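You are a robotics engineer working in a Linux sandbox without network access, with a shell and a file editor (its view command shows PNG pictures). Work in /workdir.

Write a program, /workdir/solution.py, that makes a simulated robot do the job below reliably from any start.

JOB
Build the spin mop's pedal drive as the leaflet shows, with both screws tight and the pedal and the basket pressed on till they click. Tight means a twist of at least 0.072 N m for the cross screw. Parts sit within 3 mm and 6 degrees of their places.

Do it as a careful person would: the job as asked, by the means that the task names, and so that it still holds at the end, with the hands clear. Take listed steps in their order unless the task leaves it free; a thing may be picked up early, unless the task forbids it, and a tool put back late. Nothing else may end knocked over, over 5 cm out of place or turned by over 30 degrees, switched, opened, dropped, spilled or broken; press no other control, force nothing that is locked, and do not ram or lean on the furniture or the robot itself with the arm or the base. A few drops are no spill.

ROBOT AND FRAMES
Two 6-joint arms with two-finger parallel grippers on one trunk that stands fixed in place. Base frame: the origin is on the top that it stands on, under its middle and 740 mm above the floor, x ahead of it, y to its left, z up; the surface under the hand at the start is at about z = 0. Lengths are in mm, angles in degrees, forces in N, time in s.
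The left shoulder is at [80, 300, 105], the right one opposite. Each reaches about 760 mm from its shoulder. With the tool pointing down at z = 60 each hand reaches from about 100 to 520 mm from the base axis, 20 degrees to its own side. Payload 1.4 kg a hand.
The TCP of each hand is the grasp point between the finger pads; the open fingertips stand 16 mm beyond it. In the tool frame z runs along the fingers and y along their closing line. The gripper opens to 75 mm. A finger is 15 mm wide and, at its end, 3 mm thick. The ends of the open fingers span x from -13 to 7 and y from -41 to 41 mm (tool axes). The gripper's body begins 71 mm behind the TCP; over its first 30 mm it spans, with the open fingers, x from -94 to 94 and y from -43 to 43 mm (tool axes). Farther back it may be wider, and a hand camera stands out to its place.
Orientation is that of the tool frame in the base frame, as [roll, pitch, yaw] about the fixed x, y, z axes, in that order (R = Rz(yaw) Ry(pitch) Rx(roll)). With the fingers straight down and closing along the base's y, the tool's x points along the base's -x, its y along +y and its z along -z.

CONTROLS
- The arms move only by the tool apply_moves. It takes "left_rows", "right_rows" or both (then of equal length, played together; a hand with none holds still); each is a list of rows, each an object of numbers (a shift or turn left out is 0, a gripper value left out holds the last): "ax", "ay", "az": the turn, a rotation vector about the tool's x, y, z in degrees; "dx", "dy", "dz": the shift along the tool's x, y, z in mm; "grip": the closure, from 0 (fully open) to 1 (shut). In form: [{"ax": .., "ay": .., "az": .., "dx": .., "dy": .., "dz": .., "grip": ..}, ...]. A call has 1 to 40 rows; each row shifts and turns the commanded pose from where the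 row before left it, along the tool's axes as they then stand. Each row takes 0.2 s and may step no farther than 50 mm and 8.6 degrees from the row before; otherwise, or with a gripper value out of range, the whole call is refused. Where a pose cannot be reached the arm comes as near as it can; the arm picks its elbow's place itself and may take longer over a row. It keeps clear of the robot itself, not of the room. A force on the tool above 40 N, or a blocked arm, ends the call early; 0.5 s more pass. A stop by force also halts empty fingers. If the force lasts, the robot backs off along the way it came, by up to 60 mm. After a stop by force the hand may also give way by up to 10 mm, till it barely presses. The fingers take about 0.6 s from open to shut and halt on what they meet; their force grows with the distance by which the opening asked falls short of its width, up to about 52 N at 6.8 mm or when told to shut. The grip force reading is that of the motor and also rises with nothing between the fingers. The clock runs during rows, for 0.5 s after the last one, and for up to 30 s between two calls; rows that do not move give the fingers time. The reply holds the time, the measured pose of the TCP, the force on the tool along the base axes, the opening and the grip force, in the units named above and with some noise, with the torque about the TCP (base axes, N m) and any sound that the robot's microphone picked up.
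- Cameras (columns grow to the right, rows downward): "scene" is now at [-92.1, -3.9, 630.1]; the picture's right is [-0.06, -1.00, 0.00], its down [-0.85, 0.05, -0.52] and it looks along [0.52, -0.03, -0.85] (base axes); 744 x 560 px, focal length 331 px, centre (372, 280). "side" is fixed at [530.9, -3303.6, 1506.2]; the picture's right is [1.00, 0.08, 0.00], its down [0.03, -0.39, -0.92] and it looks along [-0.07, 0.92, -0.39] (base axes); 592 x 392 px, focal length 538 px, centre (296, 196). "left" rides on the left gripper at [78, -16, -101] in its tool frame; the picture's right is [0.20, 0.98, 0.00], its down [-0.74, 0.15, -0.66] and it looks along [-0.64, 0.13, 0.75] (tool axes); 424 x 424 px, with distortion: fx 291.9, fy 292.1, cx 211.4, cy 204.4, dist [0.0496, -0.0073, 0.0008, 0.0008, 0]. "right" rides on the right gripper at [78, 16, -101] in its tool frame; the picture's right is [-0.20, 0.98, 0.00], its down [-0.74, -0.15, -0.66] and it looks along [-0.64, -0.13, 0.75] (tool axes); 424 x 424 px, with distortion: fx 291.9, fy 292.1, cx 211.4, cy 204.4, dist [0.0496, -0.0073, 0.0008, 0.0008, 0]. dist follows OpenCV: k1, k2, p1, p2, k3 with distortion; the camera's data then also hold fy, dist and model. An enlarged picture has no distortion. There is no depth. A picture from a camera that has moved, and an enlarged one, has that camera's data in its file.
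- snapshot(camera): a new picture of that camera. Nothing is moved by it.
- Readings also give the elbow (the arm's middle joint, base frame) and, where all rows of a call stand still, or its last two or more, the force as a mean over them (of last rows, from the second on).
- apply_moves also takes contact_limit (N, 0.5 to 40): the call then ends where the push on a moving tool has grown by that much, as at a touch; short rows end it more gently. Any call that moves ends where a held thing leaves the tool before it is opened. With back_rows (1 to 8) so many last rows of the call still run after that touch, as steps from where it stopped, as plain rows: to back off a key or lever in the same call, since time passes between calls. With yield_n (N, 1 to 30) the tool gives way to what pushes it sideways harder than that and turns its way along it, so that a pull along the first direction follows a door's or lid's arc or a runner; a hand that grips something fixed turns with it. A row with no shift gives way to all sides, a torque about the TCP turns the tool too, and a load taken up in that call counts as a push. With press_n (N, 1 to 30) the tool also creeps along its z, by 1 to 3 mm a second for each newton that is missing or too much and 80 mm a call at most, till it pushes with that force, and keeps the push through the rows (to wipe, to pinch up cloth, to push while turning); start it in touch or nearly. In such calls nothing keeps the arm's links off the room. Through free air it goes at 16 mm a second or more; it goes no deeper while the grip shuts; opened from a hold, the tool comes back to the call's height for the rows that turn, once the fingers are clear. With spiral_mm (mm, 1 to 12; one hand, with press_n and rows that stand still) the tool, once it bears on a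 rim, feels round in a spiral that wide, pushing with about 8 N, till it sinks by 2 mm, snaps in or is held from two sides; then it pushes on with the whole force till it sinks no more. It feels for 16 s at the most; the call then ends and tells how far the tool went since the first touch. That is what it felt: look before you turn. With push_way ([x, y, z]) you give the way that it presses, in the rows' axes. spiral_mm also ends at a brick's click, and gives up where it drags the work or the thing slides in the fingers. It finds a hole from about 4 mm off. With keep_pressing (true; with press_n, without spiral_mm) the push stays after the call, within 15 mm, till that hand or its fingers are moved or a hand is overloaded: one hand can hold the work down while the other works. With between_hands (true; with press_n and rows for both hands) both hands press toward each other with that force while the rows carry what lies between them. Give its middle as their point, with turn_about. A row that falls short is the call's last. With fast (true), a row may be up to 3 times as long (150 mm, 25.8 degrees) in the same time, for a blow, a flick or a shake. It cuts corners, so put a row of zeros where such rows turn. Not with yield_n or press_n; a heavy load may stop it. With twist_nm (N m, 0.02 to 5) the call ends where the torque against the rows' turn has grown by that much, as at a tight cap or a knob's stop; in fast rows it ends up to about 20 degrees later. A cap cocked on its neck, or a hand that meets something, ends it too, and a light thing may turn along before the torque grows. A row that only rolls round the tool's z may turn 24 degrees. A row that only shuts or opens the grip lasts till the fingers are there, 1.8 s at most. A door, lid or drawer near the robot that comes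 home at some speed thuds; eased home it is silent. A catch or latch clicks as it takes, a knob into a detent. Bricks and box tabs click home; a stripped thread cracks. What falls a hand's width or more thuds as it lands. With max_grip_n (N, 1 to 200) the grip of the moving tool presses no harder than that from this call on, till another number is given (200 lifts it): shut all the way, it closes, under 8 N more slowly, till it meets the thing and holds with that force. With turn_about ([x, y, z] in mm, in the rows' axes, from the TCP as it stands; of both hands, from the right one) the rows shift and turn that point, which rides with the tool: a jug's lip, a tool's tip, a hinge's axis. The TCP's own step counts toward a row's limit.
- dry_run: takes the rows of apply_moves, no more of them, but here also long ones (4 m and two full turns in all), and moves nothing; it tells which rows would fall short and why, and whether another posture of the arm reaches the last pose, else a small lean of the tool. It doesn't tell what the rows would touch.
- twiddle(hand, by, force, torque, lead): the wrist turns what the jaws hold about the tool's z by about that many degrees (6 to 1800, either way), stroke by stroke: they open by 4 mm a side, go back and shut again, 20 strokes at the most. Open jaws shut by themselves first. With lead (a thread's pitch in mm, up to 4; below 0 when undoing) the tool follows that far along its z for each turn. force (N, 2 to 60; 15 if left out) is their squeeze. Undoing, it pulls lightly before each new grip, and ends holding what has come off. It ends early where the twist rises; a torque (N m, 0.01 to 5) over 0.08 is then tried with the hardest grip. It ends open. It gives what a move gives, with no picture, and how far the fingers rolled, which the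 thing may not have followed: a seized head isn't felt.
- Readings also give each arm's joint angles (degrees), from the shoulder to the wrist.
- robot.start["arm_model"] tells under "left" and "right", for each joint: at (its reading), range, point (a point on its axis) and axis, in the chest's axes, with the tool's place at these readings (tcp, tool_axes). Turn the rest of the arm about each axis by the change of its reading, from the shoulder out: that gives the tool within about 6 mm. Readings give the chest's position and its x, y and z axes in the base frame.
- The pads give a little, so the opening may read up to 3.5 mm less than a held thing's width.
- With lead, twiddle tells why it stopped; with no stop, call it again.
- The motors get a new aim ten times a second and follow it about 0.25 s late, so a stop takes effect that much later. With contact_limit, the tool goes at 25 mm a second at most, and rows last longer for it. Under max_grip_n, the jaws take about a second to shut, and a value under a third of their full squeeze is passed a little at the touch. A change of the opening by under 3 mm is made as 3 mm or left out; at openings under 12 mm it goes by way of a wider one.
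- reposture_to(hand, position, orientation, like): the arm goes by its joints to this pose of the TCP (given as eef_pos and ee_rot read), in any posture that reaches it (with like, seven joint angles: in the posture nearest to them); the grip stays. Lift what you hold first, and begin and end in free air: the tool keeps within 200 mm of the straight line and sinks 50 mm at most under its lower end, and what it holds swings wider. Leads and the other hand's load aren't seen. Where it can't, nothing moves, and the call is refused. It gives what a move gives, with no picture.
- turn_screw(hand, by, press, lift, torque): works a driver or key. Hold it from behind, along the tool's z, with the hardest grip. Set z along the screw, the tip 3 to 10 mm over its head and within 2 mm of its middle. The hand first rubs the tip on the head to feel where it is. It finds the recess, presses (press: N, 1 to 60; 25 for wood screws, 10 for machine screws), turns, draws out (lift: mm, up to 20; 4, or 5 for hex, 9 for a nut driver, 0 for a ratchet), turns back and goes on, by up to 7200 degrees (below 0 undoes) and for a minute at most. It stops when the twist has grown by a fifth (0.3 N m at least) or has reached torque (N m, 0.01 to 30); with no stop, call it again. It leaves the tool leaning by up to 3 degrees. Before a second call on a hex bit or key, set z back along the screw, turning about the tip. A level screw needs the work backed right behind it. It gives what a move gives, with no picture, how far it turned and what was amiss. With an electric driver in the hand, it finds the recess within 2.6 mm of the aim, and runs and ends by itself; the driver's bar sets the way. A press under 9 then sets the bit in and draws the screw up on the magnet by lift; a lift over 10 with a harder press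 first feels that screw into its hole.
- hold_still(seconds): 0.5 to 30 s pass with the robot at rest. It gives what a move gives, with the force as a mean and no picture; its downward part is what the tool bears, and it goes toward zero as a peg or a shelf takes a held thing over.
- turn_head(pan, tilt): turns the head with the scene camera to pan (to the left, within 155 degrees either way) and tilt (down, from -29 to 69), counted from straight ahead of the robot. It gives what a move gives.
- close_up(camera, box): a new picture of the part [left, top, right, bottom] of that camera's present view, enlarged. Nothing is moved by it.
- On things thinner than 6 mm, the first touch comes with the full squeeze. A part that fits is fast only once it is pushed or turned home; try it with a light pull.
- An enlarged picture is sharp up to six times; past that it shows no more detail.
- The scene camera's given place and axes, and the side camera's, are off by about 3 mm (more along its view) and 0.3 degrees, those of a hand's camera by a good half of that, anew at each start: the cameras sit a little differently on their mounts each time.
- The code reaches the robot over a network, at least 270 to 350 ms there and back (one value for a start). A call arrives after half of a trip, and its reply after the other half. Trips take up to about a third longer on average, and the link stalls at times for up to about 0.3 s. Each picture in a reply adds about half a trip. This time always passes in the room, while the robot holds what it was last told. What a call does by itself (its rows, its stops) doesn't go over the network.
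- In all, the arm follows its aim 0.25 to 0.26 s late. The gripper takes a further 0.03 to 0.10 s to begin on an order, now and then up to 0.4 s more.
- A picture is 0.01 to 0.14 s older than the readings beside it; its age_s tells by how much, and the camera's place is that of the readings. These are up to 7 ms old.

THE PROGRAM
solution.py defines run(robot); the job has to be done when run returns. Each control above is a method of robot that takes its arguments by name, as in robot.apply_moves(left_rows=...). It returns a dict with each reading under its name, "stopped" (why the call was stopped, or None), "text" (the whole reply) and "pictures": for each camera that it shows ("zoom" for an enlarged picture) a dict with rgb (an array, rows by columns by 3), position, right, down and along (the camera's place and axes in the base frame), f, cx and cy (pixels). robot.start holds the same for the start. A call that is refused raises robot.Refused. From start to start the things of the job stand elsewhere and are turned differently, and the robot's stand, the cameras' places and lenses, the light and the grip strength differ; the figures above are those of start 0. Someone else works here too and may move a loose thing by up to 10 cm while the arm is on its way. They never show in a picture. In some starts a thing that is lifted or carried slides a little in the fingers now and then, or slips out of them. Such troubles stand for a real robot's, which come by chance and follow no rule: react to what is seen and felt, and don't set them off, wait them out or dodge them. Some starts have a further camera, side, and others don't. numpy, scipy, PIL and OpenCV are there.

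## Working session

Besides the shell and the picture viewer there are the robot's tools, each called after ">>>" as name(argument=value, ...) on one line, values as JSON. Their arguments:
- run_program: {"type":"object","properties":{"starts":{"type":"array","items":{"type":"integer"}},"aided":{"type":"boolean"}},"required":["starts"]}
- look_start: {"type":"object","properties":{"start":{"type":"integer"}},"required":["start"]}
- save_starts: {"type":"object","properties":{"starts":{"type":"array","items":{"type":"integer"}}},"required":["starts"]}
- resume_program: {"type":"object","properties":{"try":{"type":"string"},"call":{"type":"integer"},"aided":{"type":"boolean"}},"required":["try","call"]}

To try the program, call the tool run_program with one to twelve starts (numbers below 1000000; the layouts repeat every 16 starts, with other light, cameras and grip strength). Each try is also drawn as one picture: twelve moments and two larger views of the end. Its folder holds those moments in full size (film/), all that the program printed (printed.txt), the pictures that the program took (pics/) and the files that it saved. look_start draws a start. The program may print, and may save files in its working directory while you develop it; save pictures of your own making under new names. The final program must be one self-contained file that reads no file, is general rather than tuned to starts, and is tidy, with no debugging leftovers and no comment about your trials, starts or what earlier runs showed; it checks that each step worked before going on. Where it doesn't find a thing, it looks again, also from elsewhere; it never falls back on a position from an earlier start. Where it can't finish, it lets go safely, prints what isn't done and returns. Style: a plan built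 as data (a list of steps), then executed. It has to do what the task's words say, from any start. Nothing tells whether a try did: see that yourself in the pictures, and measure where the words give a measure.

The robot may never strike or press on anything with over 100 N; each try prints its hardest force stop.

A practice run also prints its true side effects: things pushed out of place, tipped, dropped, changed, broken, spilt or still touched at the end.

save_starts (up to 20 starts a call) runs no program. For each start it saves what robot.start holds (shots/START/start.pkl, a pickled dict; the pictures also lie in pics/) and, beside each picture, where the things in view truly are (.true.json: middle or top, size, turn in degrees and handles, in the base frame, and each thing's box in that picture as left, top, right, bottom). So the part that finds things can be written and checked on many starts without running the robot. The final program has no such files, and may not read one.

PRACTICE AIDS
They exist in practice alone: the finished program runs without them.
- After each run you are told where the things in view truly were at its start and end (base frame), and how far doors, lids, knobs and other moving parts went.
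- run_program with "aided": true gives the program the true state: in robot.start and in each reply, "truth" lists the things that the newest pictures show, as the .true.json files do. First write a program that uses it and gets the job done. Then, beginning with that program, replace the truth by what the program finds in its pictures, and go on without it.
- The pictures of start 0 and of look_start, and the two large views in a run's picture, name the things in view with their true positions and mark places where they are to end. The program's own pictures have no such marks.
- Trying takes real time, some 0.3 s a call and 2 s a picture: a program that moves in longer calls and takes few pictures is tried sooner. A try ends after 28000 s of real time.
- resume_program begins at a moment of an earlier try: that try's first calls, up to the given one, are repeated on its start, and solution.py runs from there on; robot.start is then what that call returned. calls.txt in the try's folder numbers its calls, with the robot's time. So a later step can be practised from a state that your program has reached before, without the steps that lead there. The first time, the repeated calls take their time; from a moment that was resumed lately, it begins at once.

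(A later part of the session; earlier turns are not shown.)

View /workdir/pics/m0.png

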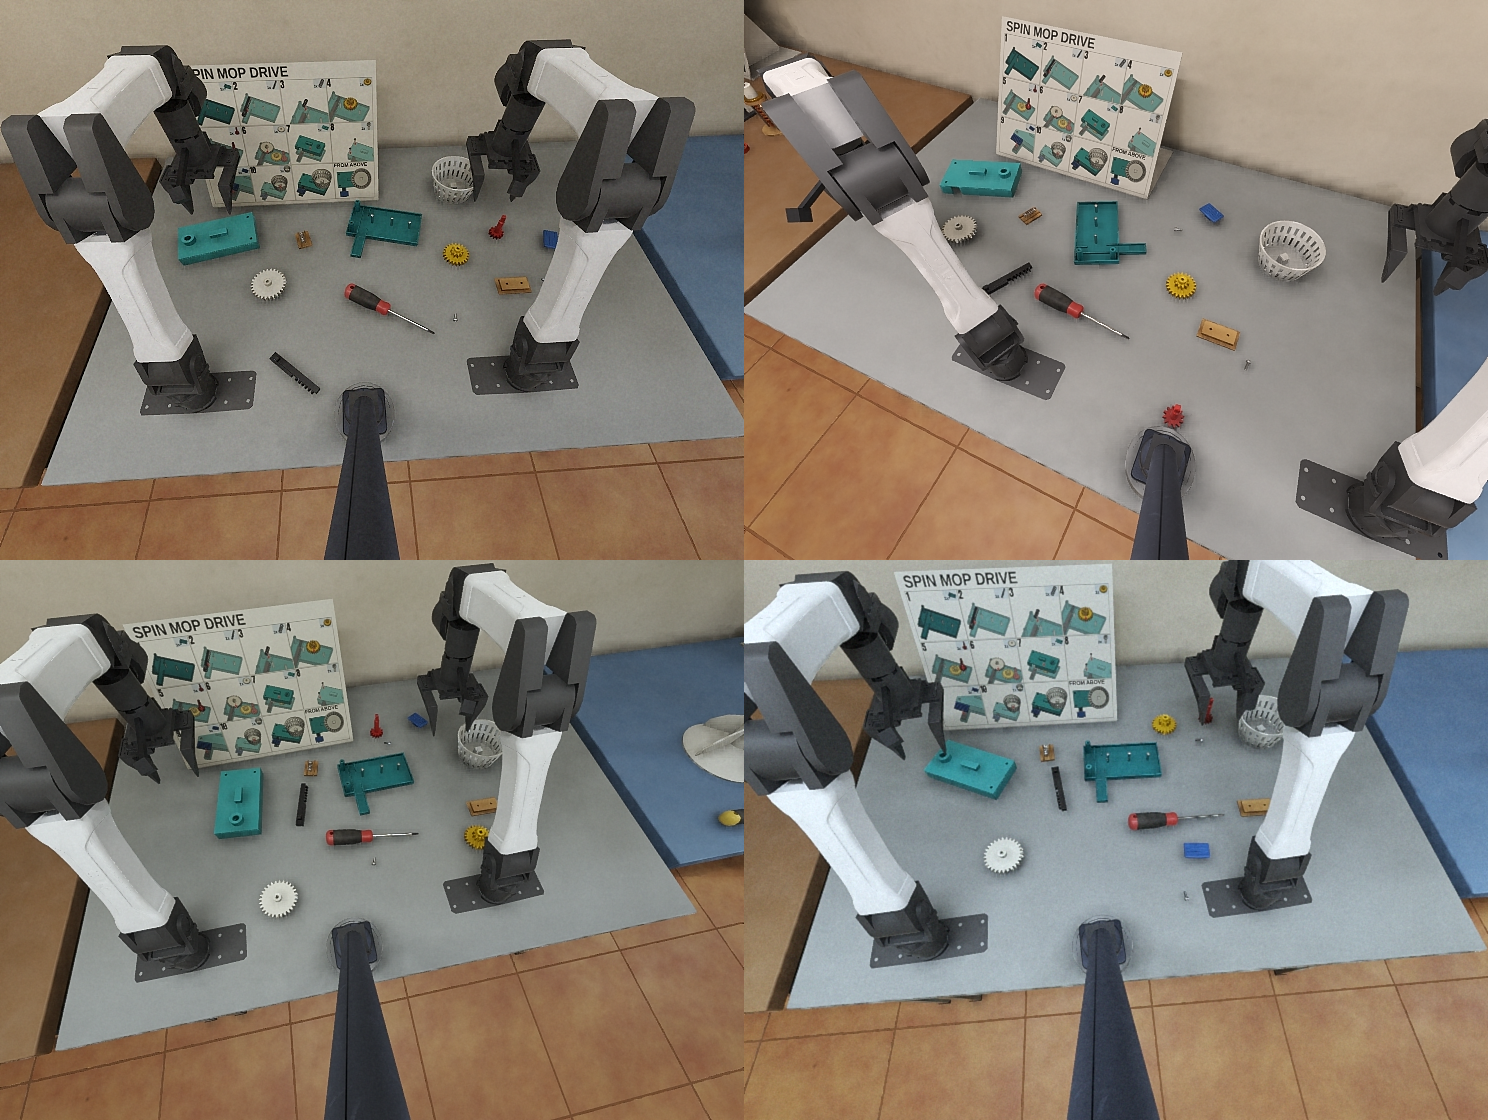

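View /workdir/pics/m1.png

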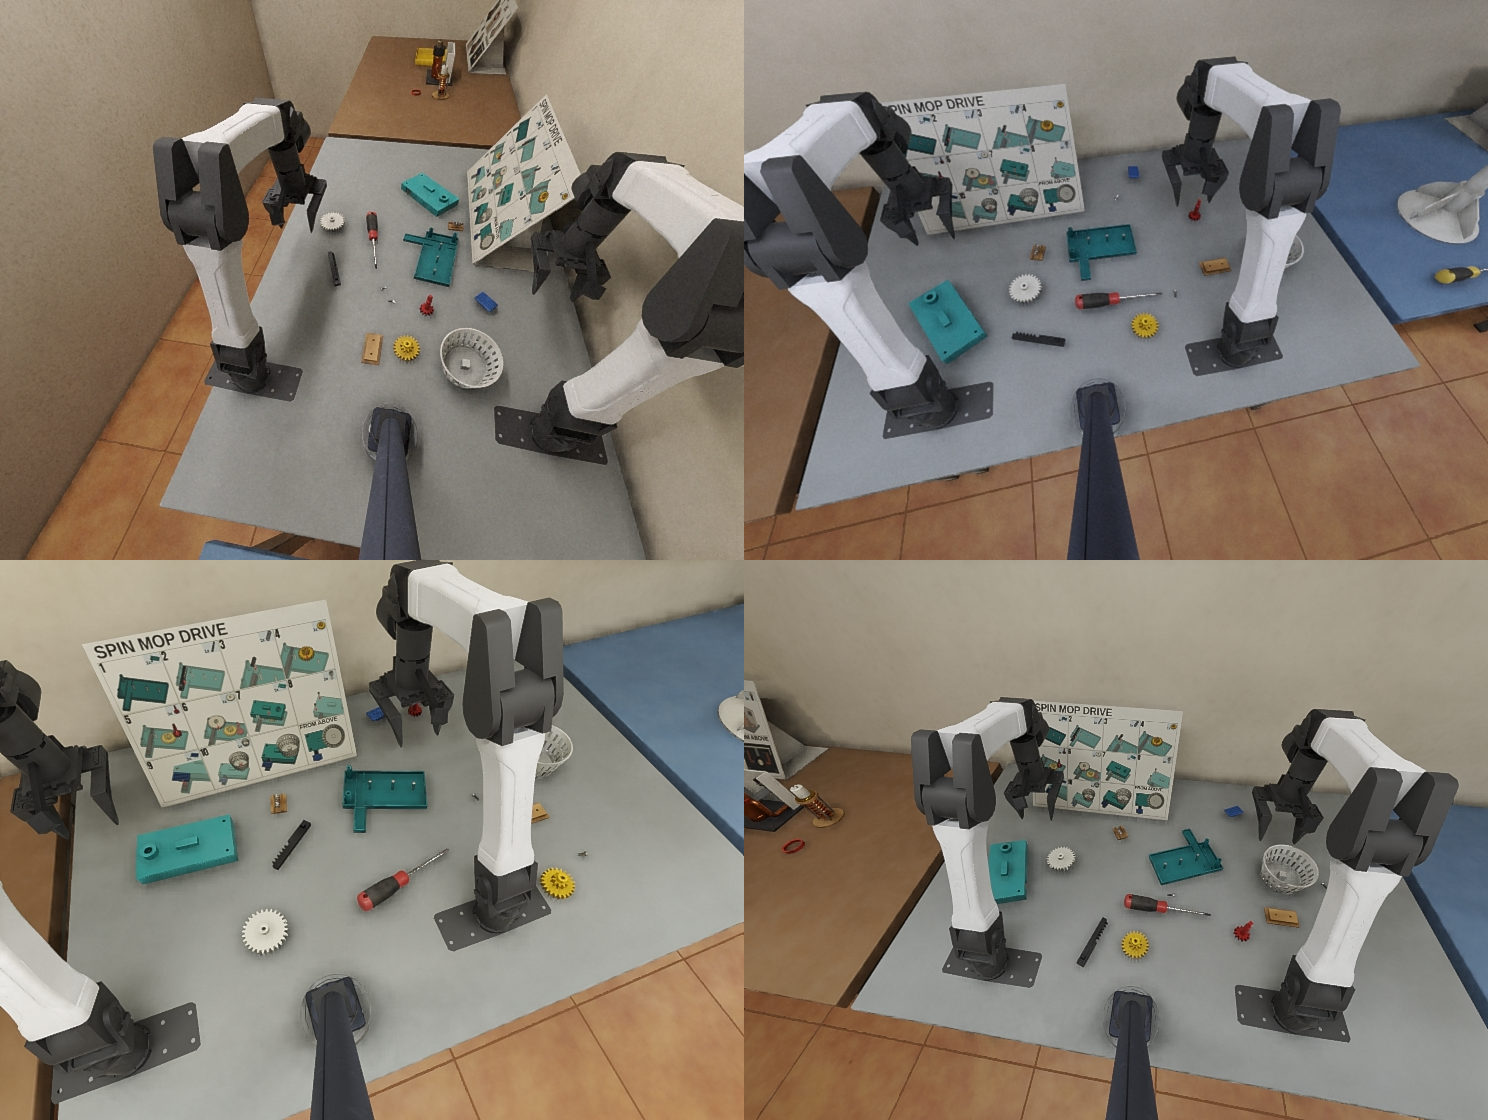

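View /workdir/pics/m2.png

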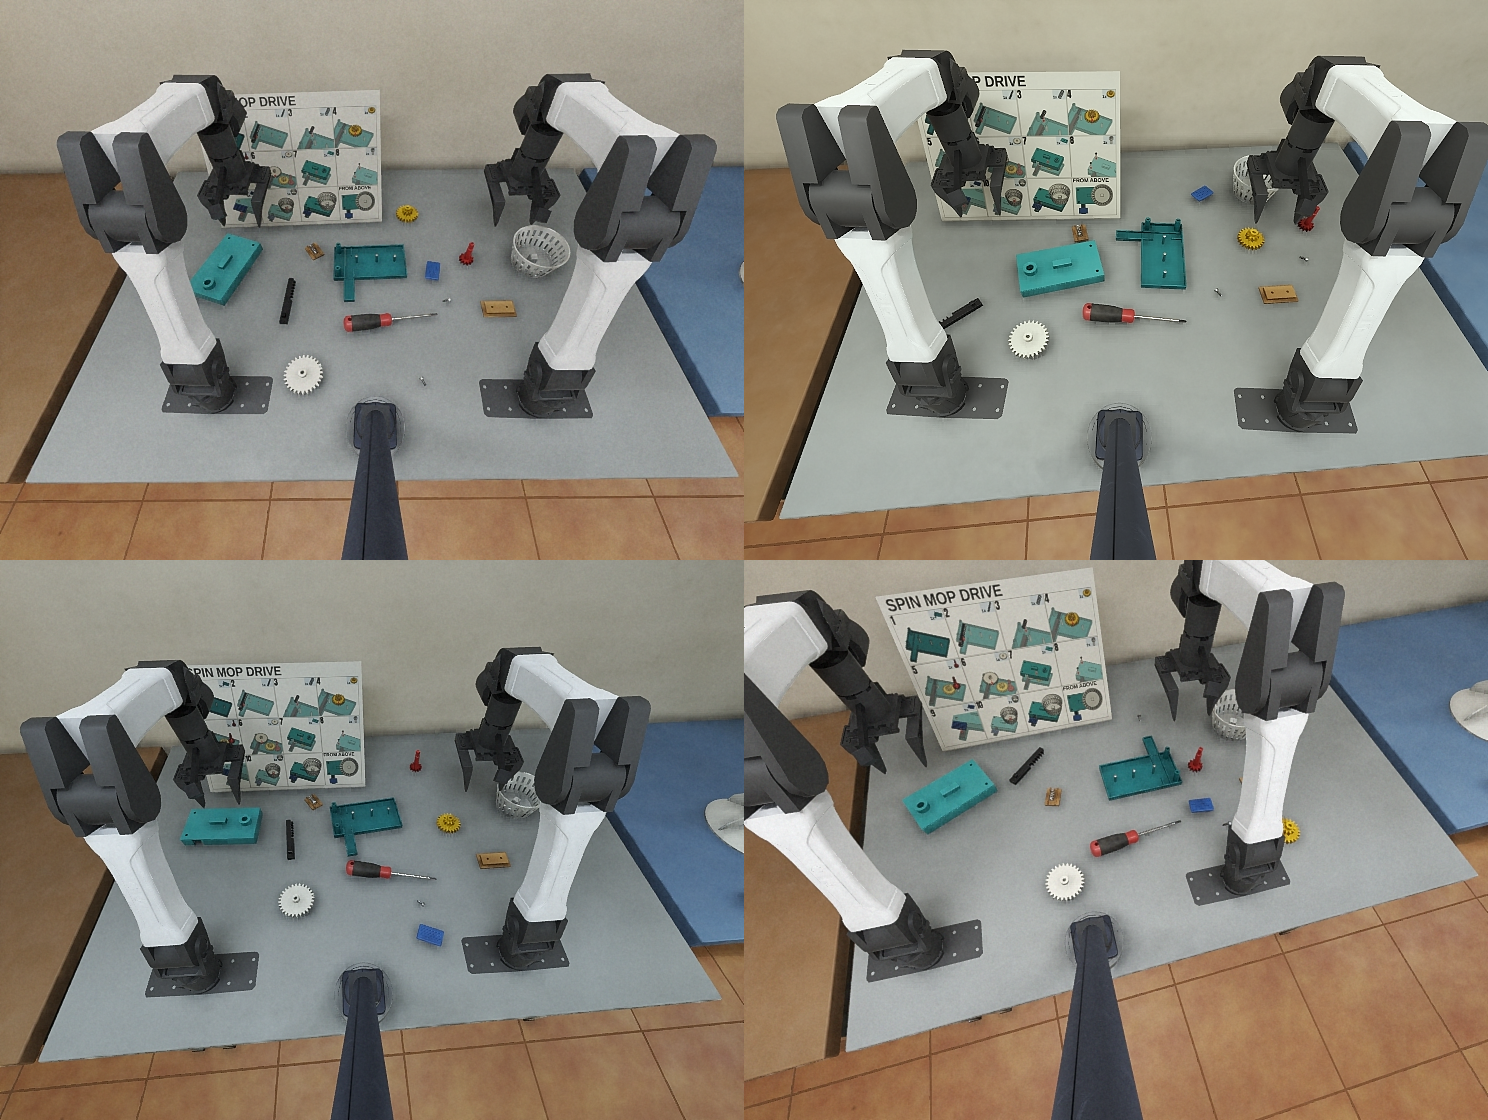

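View /workdir/pics/m3.png

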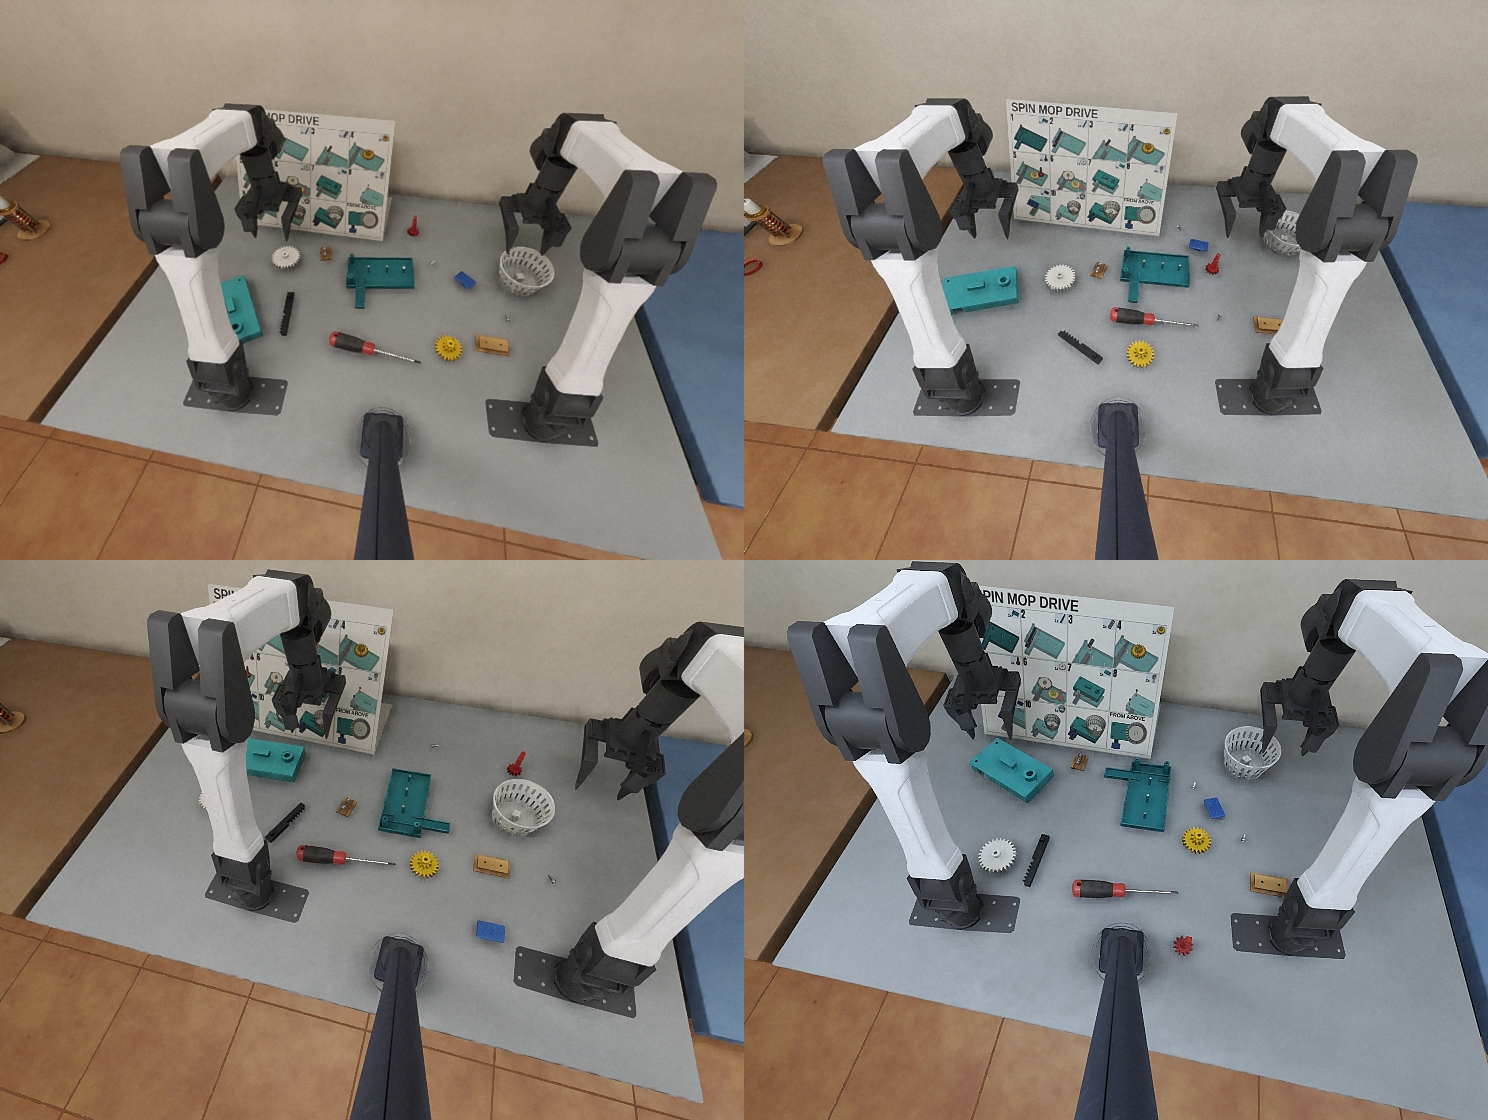

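```bash
cd /workdir; cat > solution.py <<'E'
import numpy as np, json
from PIL import Image
def run(robot):
    s=robot.start
    boxes={'L1':[145,0,260,86],'L2':[260,0,375,86],'L3':[155,80,270,166],'L4':[260,80,375,166],'Lall':[140,0,385,180],
     'housing':[325,165,431,245],'cover':[175,175,281,255],'spring':[285,178,325,208],'bar':[280,200,350,255],'white':[230,272,290,318],'yellow':[395,145,445,183],
     'driver':[378,225,484,300],'pedal':[430,275,475,308],'screw':[425,322,460,348],'block':[485,230,530,263],'basket':[480,125,560,195]}
    for k,b in boxes.items():
        r=robot.close_up(camera='scene',box=b)
        p=r['pictures']['zoom']
        print(k,p['rgb'].shape,p['f'],p['cx'],p['cy'],p['along'],r['t'])
        Image.fromarray(p['rgb']).save(f'z_{k}.png')
    print(r['text'])
    print([a for a in dir(robot) if not a.startswith('_')])
E
```

```text
(no output)
```

>>> run_program(starts=[3], aided=true)

```text
start 3: the program crashed; ended at 0 s after 1 calls; force stops 0; side effects: none; picture: runs/002_start3/film.png
truly, at the start (base frame, mm): gear housing middle [374.0, -93.0, 18.0], turned -94.0 degrees; toothed bar middle [350.0, 52.0, 10.0], turned 95.0 degrees; return spring middle [454.0, 73.0, 12.0], turned 91.0 degrees; yellow gear middle [500.0, -215.0, 15.0], turned 138.0 degrees; red spindle middle [507.0, -321.0, 32.0], turned -177.0 degrees; white gear middle [200.0, 168.0, 15.0], turned 46.0 degrees; gear cover middle [424.0, 239.0, 19.0], turned 61.0 degrees; cross screw middle [73.0, -166.0, 3.0], turned -58.0 degrees; cross screw middle [441.0, -287.0, 3.0], turned 13.0 degrees; spin basket middle [441.0, -433.0, 31.0], turned 105.0 degrees; pedal middle [157.0, -206.0, 8.0], turned -99.0 degrees; screw block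 middle [242.0, -360.0, 6.0], turned -94.0 degrees; cross screwdriver middle [235.0, -185.0, 15.0], turned -91.0 degrees; spring rest middle [454.0, 72.0, 5.0], turned -89.0 degrees; leaflet middle [641.0, 99.0, 133.0], turned -94.0 degrees
truly, at the end (base frame, mm): gear housing middle [374.0, -93.0, 18.0], turned -94.0 degrees; toothed bar middle [350.0, 52.0, 10.0], turned 95.0 degrees; return spring middle [454.0, 73.0, 12.0], turned 91.0 degrees; yellow gear middle [500.0, -215.0, 15.0], turned 138.0 degrees; red spindle middle [507.0, -321.0, 32.0], turned -177.0 degrees; white gear middle [200.0, 168.0, 15.0], turned 46.0 degrees; gear cover middle [424.0, 239.0, 19.0], turned 61.0 degrees; cross screw middle [73.0, -166.0, 3.0], turned -58.0 degrees; cross screw middle [441.0, -287.0, 3.0], turned 13.0 degrees; spin basket middle [441.0, -433.0, 31.0], turned 105.0 degrees; pedal middle [157.0, -206.0, 8.0], turned -99.0 degrees; screw block middle [242.0, -360.0, 6.0], turned -94.0 degrees; cross screwdriver middle [235.0, -185.0, 15.0], turned -91.0 degrees; spring rest middle [454.0, 72.0, 5.0], turned -89.0 degrees; leaflet middle [641.0, 99.0, 133.0], turned -94.0 degrees
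Traceback (most recent call last):
  File "solution.py", line 11, in run
    print(k,p['rgb'].shape,p['f'],p['cx'],p['cy'],p['along'],r['t'])
                                                             ~^^^^^
KeyError: 't'
```

```bash
cd /workdir; sed -i "s/,r\['t'\])/,list(r.keys()))/" solution.py; ls -R runs | head -30
```

```text
runs:
002_start3

runs/002_start3:
calls.txt
film
film.png
pics
printed.txt
solution.py

runs/002_start3/film:
00_0s.png
01_0s.png
02_0s.png
03_0s.png
04_0s.png
05_0s.png
06_0s.png
07_0s.png
08_0s.png
09_0s.png
10_0s.png
11_0s.png

runs/002_start3/pics:
000_left.json
000_left.png
000_right.json
000_right.png
```

>>> run_program(starts=[3], aided=true)

```text
start 3: the program ran to its end; ended at 11 s after 16 calls; force stops 0; side effects: none; picture: runs/003_start3/film.png
truly, at the start (base frame, mm): gear housing middle [374.0, -93.0, 18.0], turned -94.0 degrees; toothed bar middle [350.0, 52.0, 10.0], turned 95.0 degrees; return spring middle [454.0, 73.0, 12.0], turned 91.0 degrees; yellow gear middle [500.0, -215.0, 15.0], turned 138.0 degrees; red spindle middle [507.0, -321.0, 32.0], turned -177.0 degrees; white gear middle [200.0, 168.0, 15.0], turned 46.0 degrees; gear cover middle [424.0, 239.0, 19.0], turned 61.0 degrees; cross screw middle [73.0, -166.0, 3.0], turned -58.0 degrees; cross screw middle [441.0, -287.0, 3.0], turned 13.0 degrees; spin basket middle [441.0, -433.0, 31.0], turned 105.0 degrees; pedal middle [157.0, -206.0, 8.0], turned -99.0 degrees; screw block middle [242.0, -360.0, 6.0], turned -94.0 degrees; cross screwdriver middle [235.0, -185.0, 15.0], turned -91.0 degrees; spring rest middle [454.0, 72.0, 5.0], turned -89.0 degrees; leaflet middle [641.0, 99.0, 133.0], turned -94.0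 degrees
truly, at the end (base frame, mm): gear housing middle [374.0, -93.0, 18.0], turned -94.0 degrees; toothed bar middle [350.0, 52.0, 10.0], turned 95.0 degrees; return spring middle [454.0, 73.0, 12.0], turned 91.0 degrees; yellow gear middle [500.0, -215.0, 15.0], turned 138.0 degrees; red spindle middle [507.0, -321.0, 32.0], turned -177.0 degrees; white gear middle [200.0, 168.0, 15.0], turned 46.0 degrees; gear cover middle [424.0, 239.0, 19.0], turned 61.0 degrees; cross screw middle [73.0, -166.0, 3.0], turned -58.0 degrees; cross screw middle [441.0, -287.0, 3.0], turned 13.0 degrees; spin basket middle [441.0, -433.0, 31.0], turned 105.0 degrees; pedal middle [157.0, -206.0, 8.0], turned -99.0 degrees; screw block middle [242.0, -360.0, 6.0], turned -94.0 degrees; cross screwdriver middle [235.0, -185.0, 15.0], turned -91.0 degrees; spring rest middle [454.0, 72.0, 5.0], turned -89.0 degrees; leaflet middle [641.0, 99.0, 133.0], turned -94.0 degrees
] ['stopped', 'text', '6.47 times; it has an f, cx and cy of its own', 'truth', 'pictures']
L2 (560, 744, 3) 2216.1 724.6 1811.5 [ 0.441  -0.0638 -0.8952] ['stopped', 'text', '6.47 times; it has an f, cx and cy of its own', 'truth', 'pictures']
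L3 (560, 744, 3) 2216.1 1403.9 1295.7 [ 0.441  -0.0638 -0.8952] ['stopped', 'text', '6.47 times; it has an f, cx and cy of its own', 'truth', 'pictures']
L4 (560, 744, 3) 2216.1 724.6 1295.7 [ 0.441  -0.0638 -0.8952] ['stopped', 'text', '6.47 times; it has an f, cx and cy of its own', 'truth', 'pictures']
Lall (560, 744, 3) 1040.2 704.5 850.3 [ 0.441  -0.0638 -0.8952] ['stopped', 'text', '3.04 times; it has an f, cx and cy of its own', 'truth', 'pictures']
housing (560, 744, 3) 2397.8 330.0 805.0 [ 0.441  -0.0638 -0.8952] ['stopped', 'text', '7.00 times; it has an f, cx and cy of its own', 'truth', 'pictures']
cover (560, 744, 3) 2397.8 1380.0 735.0 [ 0.441  -0.0638 -0.8952] ['stopped', 'text', '7.00 times; it has an f, cx and cy of its own', 'truth', 'pictures']
spring (560, 744, 3) 5480.6 1444.0 1672.0 [ 0.441  -0.0638 -0.8952] ['stopped', 'text', '16.00 times; it has an f, cx and cy of its own', 'truth', 'pictures']
bar (560, 744, 3) 3487.6 952.4 814.5 [ 0.441  -0.0638 -0.8952] ['stopped', 'text', '10.18 times; it has an f, cx and cy of its own', 'truth', 'pictures']
white (560, 744, 3) 4170.0 1735.5 97.4 [ 0.441  -0.0638 -0.8952] ['stopped', 'text', '12.18 times; it has an f, cx and cy of its own', 'truth', 'pictures']
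yellow (560, 744, 3) 5047.9 -335.4 1989.5 [ 0.441  -0.0638 -0.8952] ['stopped', 'text', '14.74 times; it has an f, cx and cy of its own', 'truth', 'pictures']
driver (560, 744, 3) 2404.2 -42.1 402.8 [ 0.441  -0.0638 -0.8952] ['stopped', 'text', '7.02 times; it has an f, cx and cy of its own', 'truth', 'pictures']
pedal (560, 744, 3) 5480.6 -916.0 96.0 [ 0.441  -0.0638 -0.8952] ['stopped', 'text', '16.00 times; it has an f, cx and cy of its own', 'truth', 'pictures']
screw (560, 744, 3) 5480.6 -756.0 -600.0 [ 0.441  -0.0638 -0.8952] ['stopped', 'text', '16.00 times; it has an f, cx and cy of its own', 'truth', 'pictures']
block (560, 744, 3) 5480.6 -1796.0 816.0 [ 0.441  -0.0638 -0.8952] ['stopped', 'text', '16.00 times; it has an f, cx and cy of its own', 'truth', 'pictures']
basket (560, 744, 3) 2740.3 -812.0 1240.0 [ 0.441  -0.0638 -0.8952] ['stopped', 'text', '8.00 times; it has an f, cx and cy of its own', 'truth', 'pictures']
8.00 times; it has an f, cx and cy of its own
['Refused', 'start']
```

```bash
cd /workdir; ls runs/003_start3 runs/003_start3/pics; cat runs/003_start3/calls.txt | head -5; cat > /workdir/mont.py <<'E'
import sys
from PIL import Image
def mont(files,out,cols=2,scale=1.0):
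    ims=[Image.open(f).convert('RGB') for f in files]
    ims=[i.resize((int(i.width*scale),int(i.height*scale)),Image.LANCZOS) if scale!=1 else i for i in ims]
    w=max(i.width for i in ims);h=max(i.height for i in ims)
    rows=(len(ims)+cols-1)//cols
    W=Image.new('RGB',(w*cols,h*rows))
    for k,i in enumerate(ims): W.paste(i,((k%cols)*w,(k//cols)*h))
    W.save(out)
if __name__=='__main__':
    mont(sys.argv[4:],sys.argv[1],int(sys.argv[2]),float(sys.argv[3]))
E
cd runs/003_start3; python3 ../../mont.py ../../pics/a.png 2 1 z_L1.png z_L2.png z_L3.png z_L4.png;  python3 ../../mont.py ../../pics/b.png 2 1 z_housing.png z_cover.png z_spring.png z_bar.png; python3 ../../mont.py ../../pics/c.png 3 0.7 z_white.png z_yellow.png z_driver.png z_pedal.png z_screw.png z_block.png z_basket.png
```

```text
runs/003_start3:
calls.txt
film
film.png
pics
printed.txt
solution.py
z_L1.png
z_L2.png
z_L3.png
z_L4.png
z_Lall.png
z_bar.png
z_basket.png
z_block.png
z_cover.png
z_driver.png
z_housing.png
z_pedal.png
z_screw.png
z_spring.png
z_white.png
z_yellow.png

runs/003_start3/pics:
000_left.json
000_left.png
000_right.json
000_right.png
000_scene.json
000_scene.png
000_side.json
000_side.png
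001_zoom.json
001_zoom.png
002_zoom.json
002_zoom.png
003_zoom.json
003_zoom.png
004_zoom.json
004_zoom.png
005_zoom.json
005_zoom.png
006_zoom.json
006_zoom.png
007_zoom.json
007_zoom.png
008_zoom.json
008_zoom.png
010_zoom.json
010_zoom.png
011_zoom.json
011_zoom.png
012_zoom.json
012_zoom.png
013_zoom.json
013_zoom.png
014_zoom.json
014_zoom.png
015_zoom.json
015_zoom.png
016_zoom.json
016_zoom.png
017_zoom.json
017_zoom.png
1 0.2 s close_up
2 0.8 s close_up
3 1.6 s close_up
4 2.3 s close_up
5 3.0 s close_up
```

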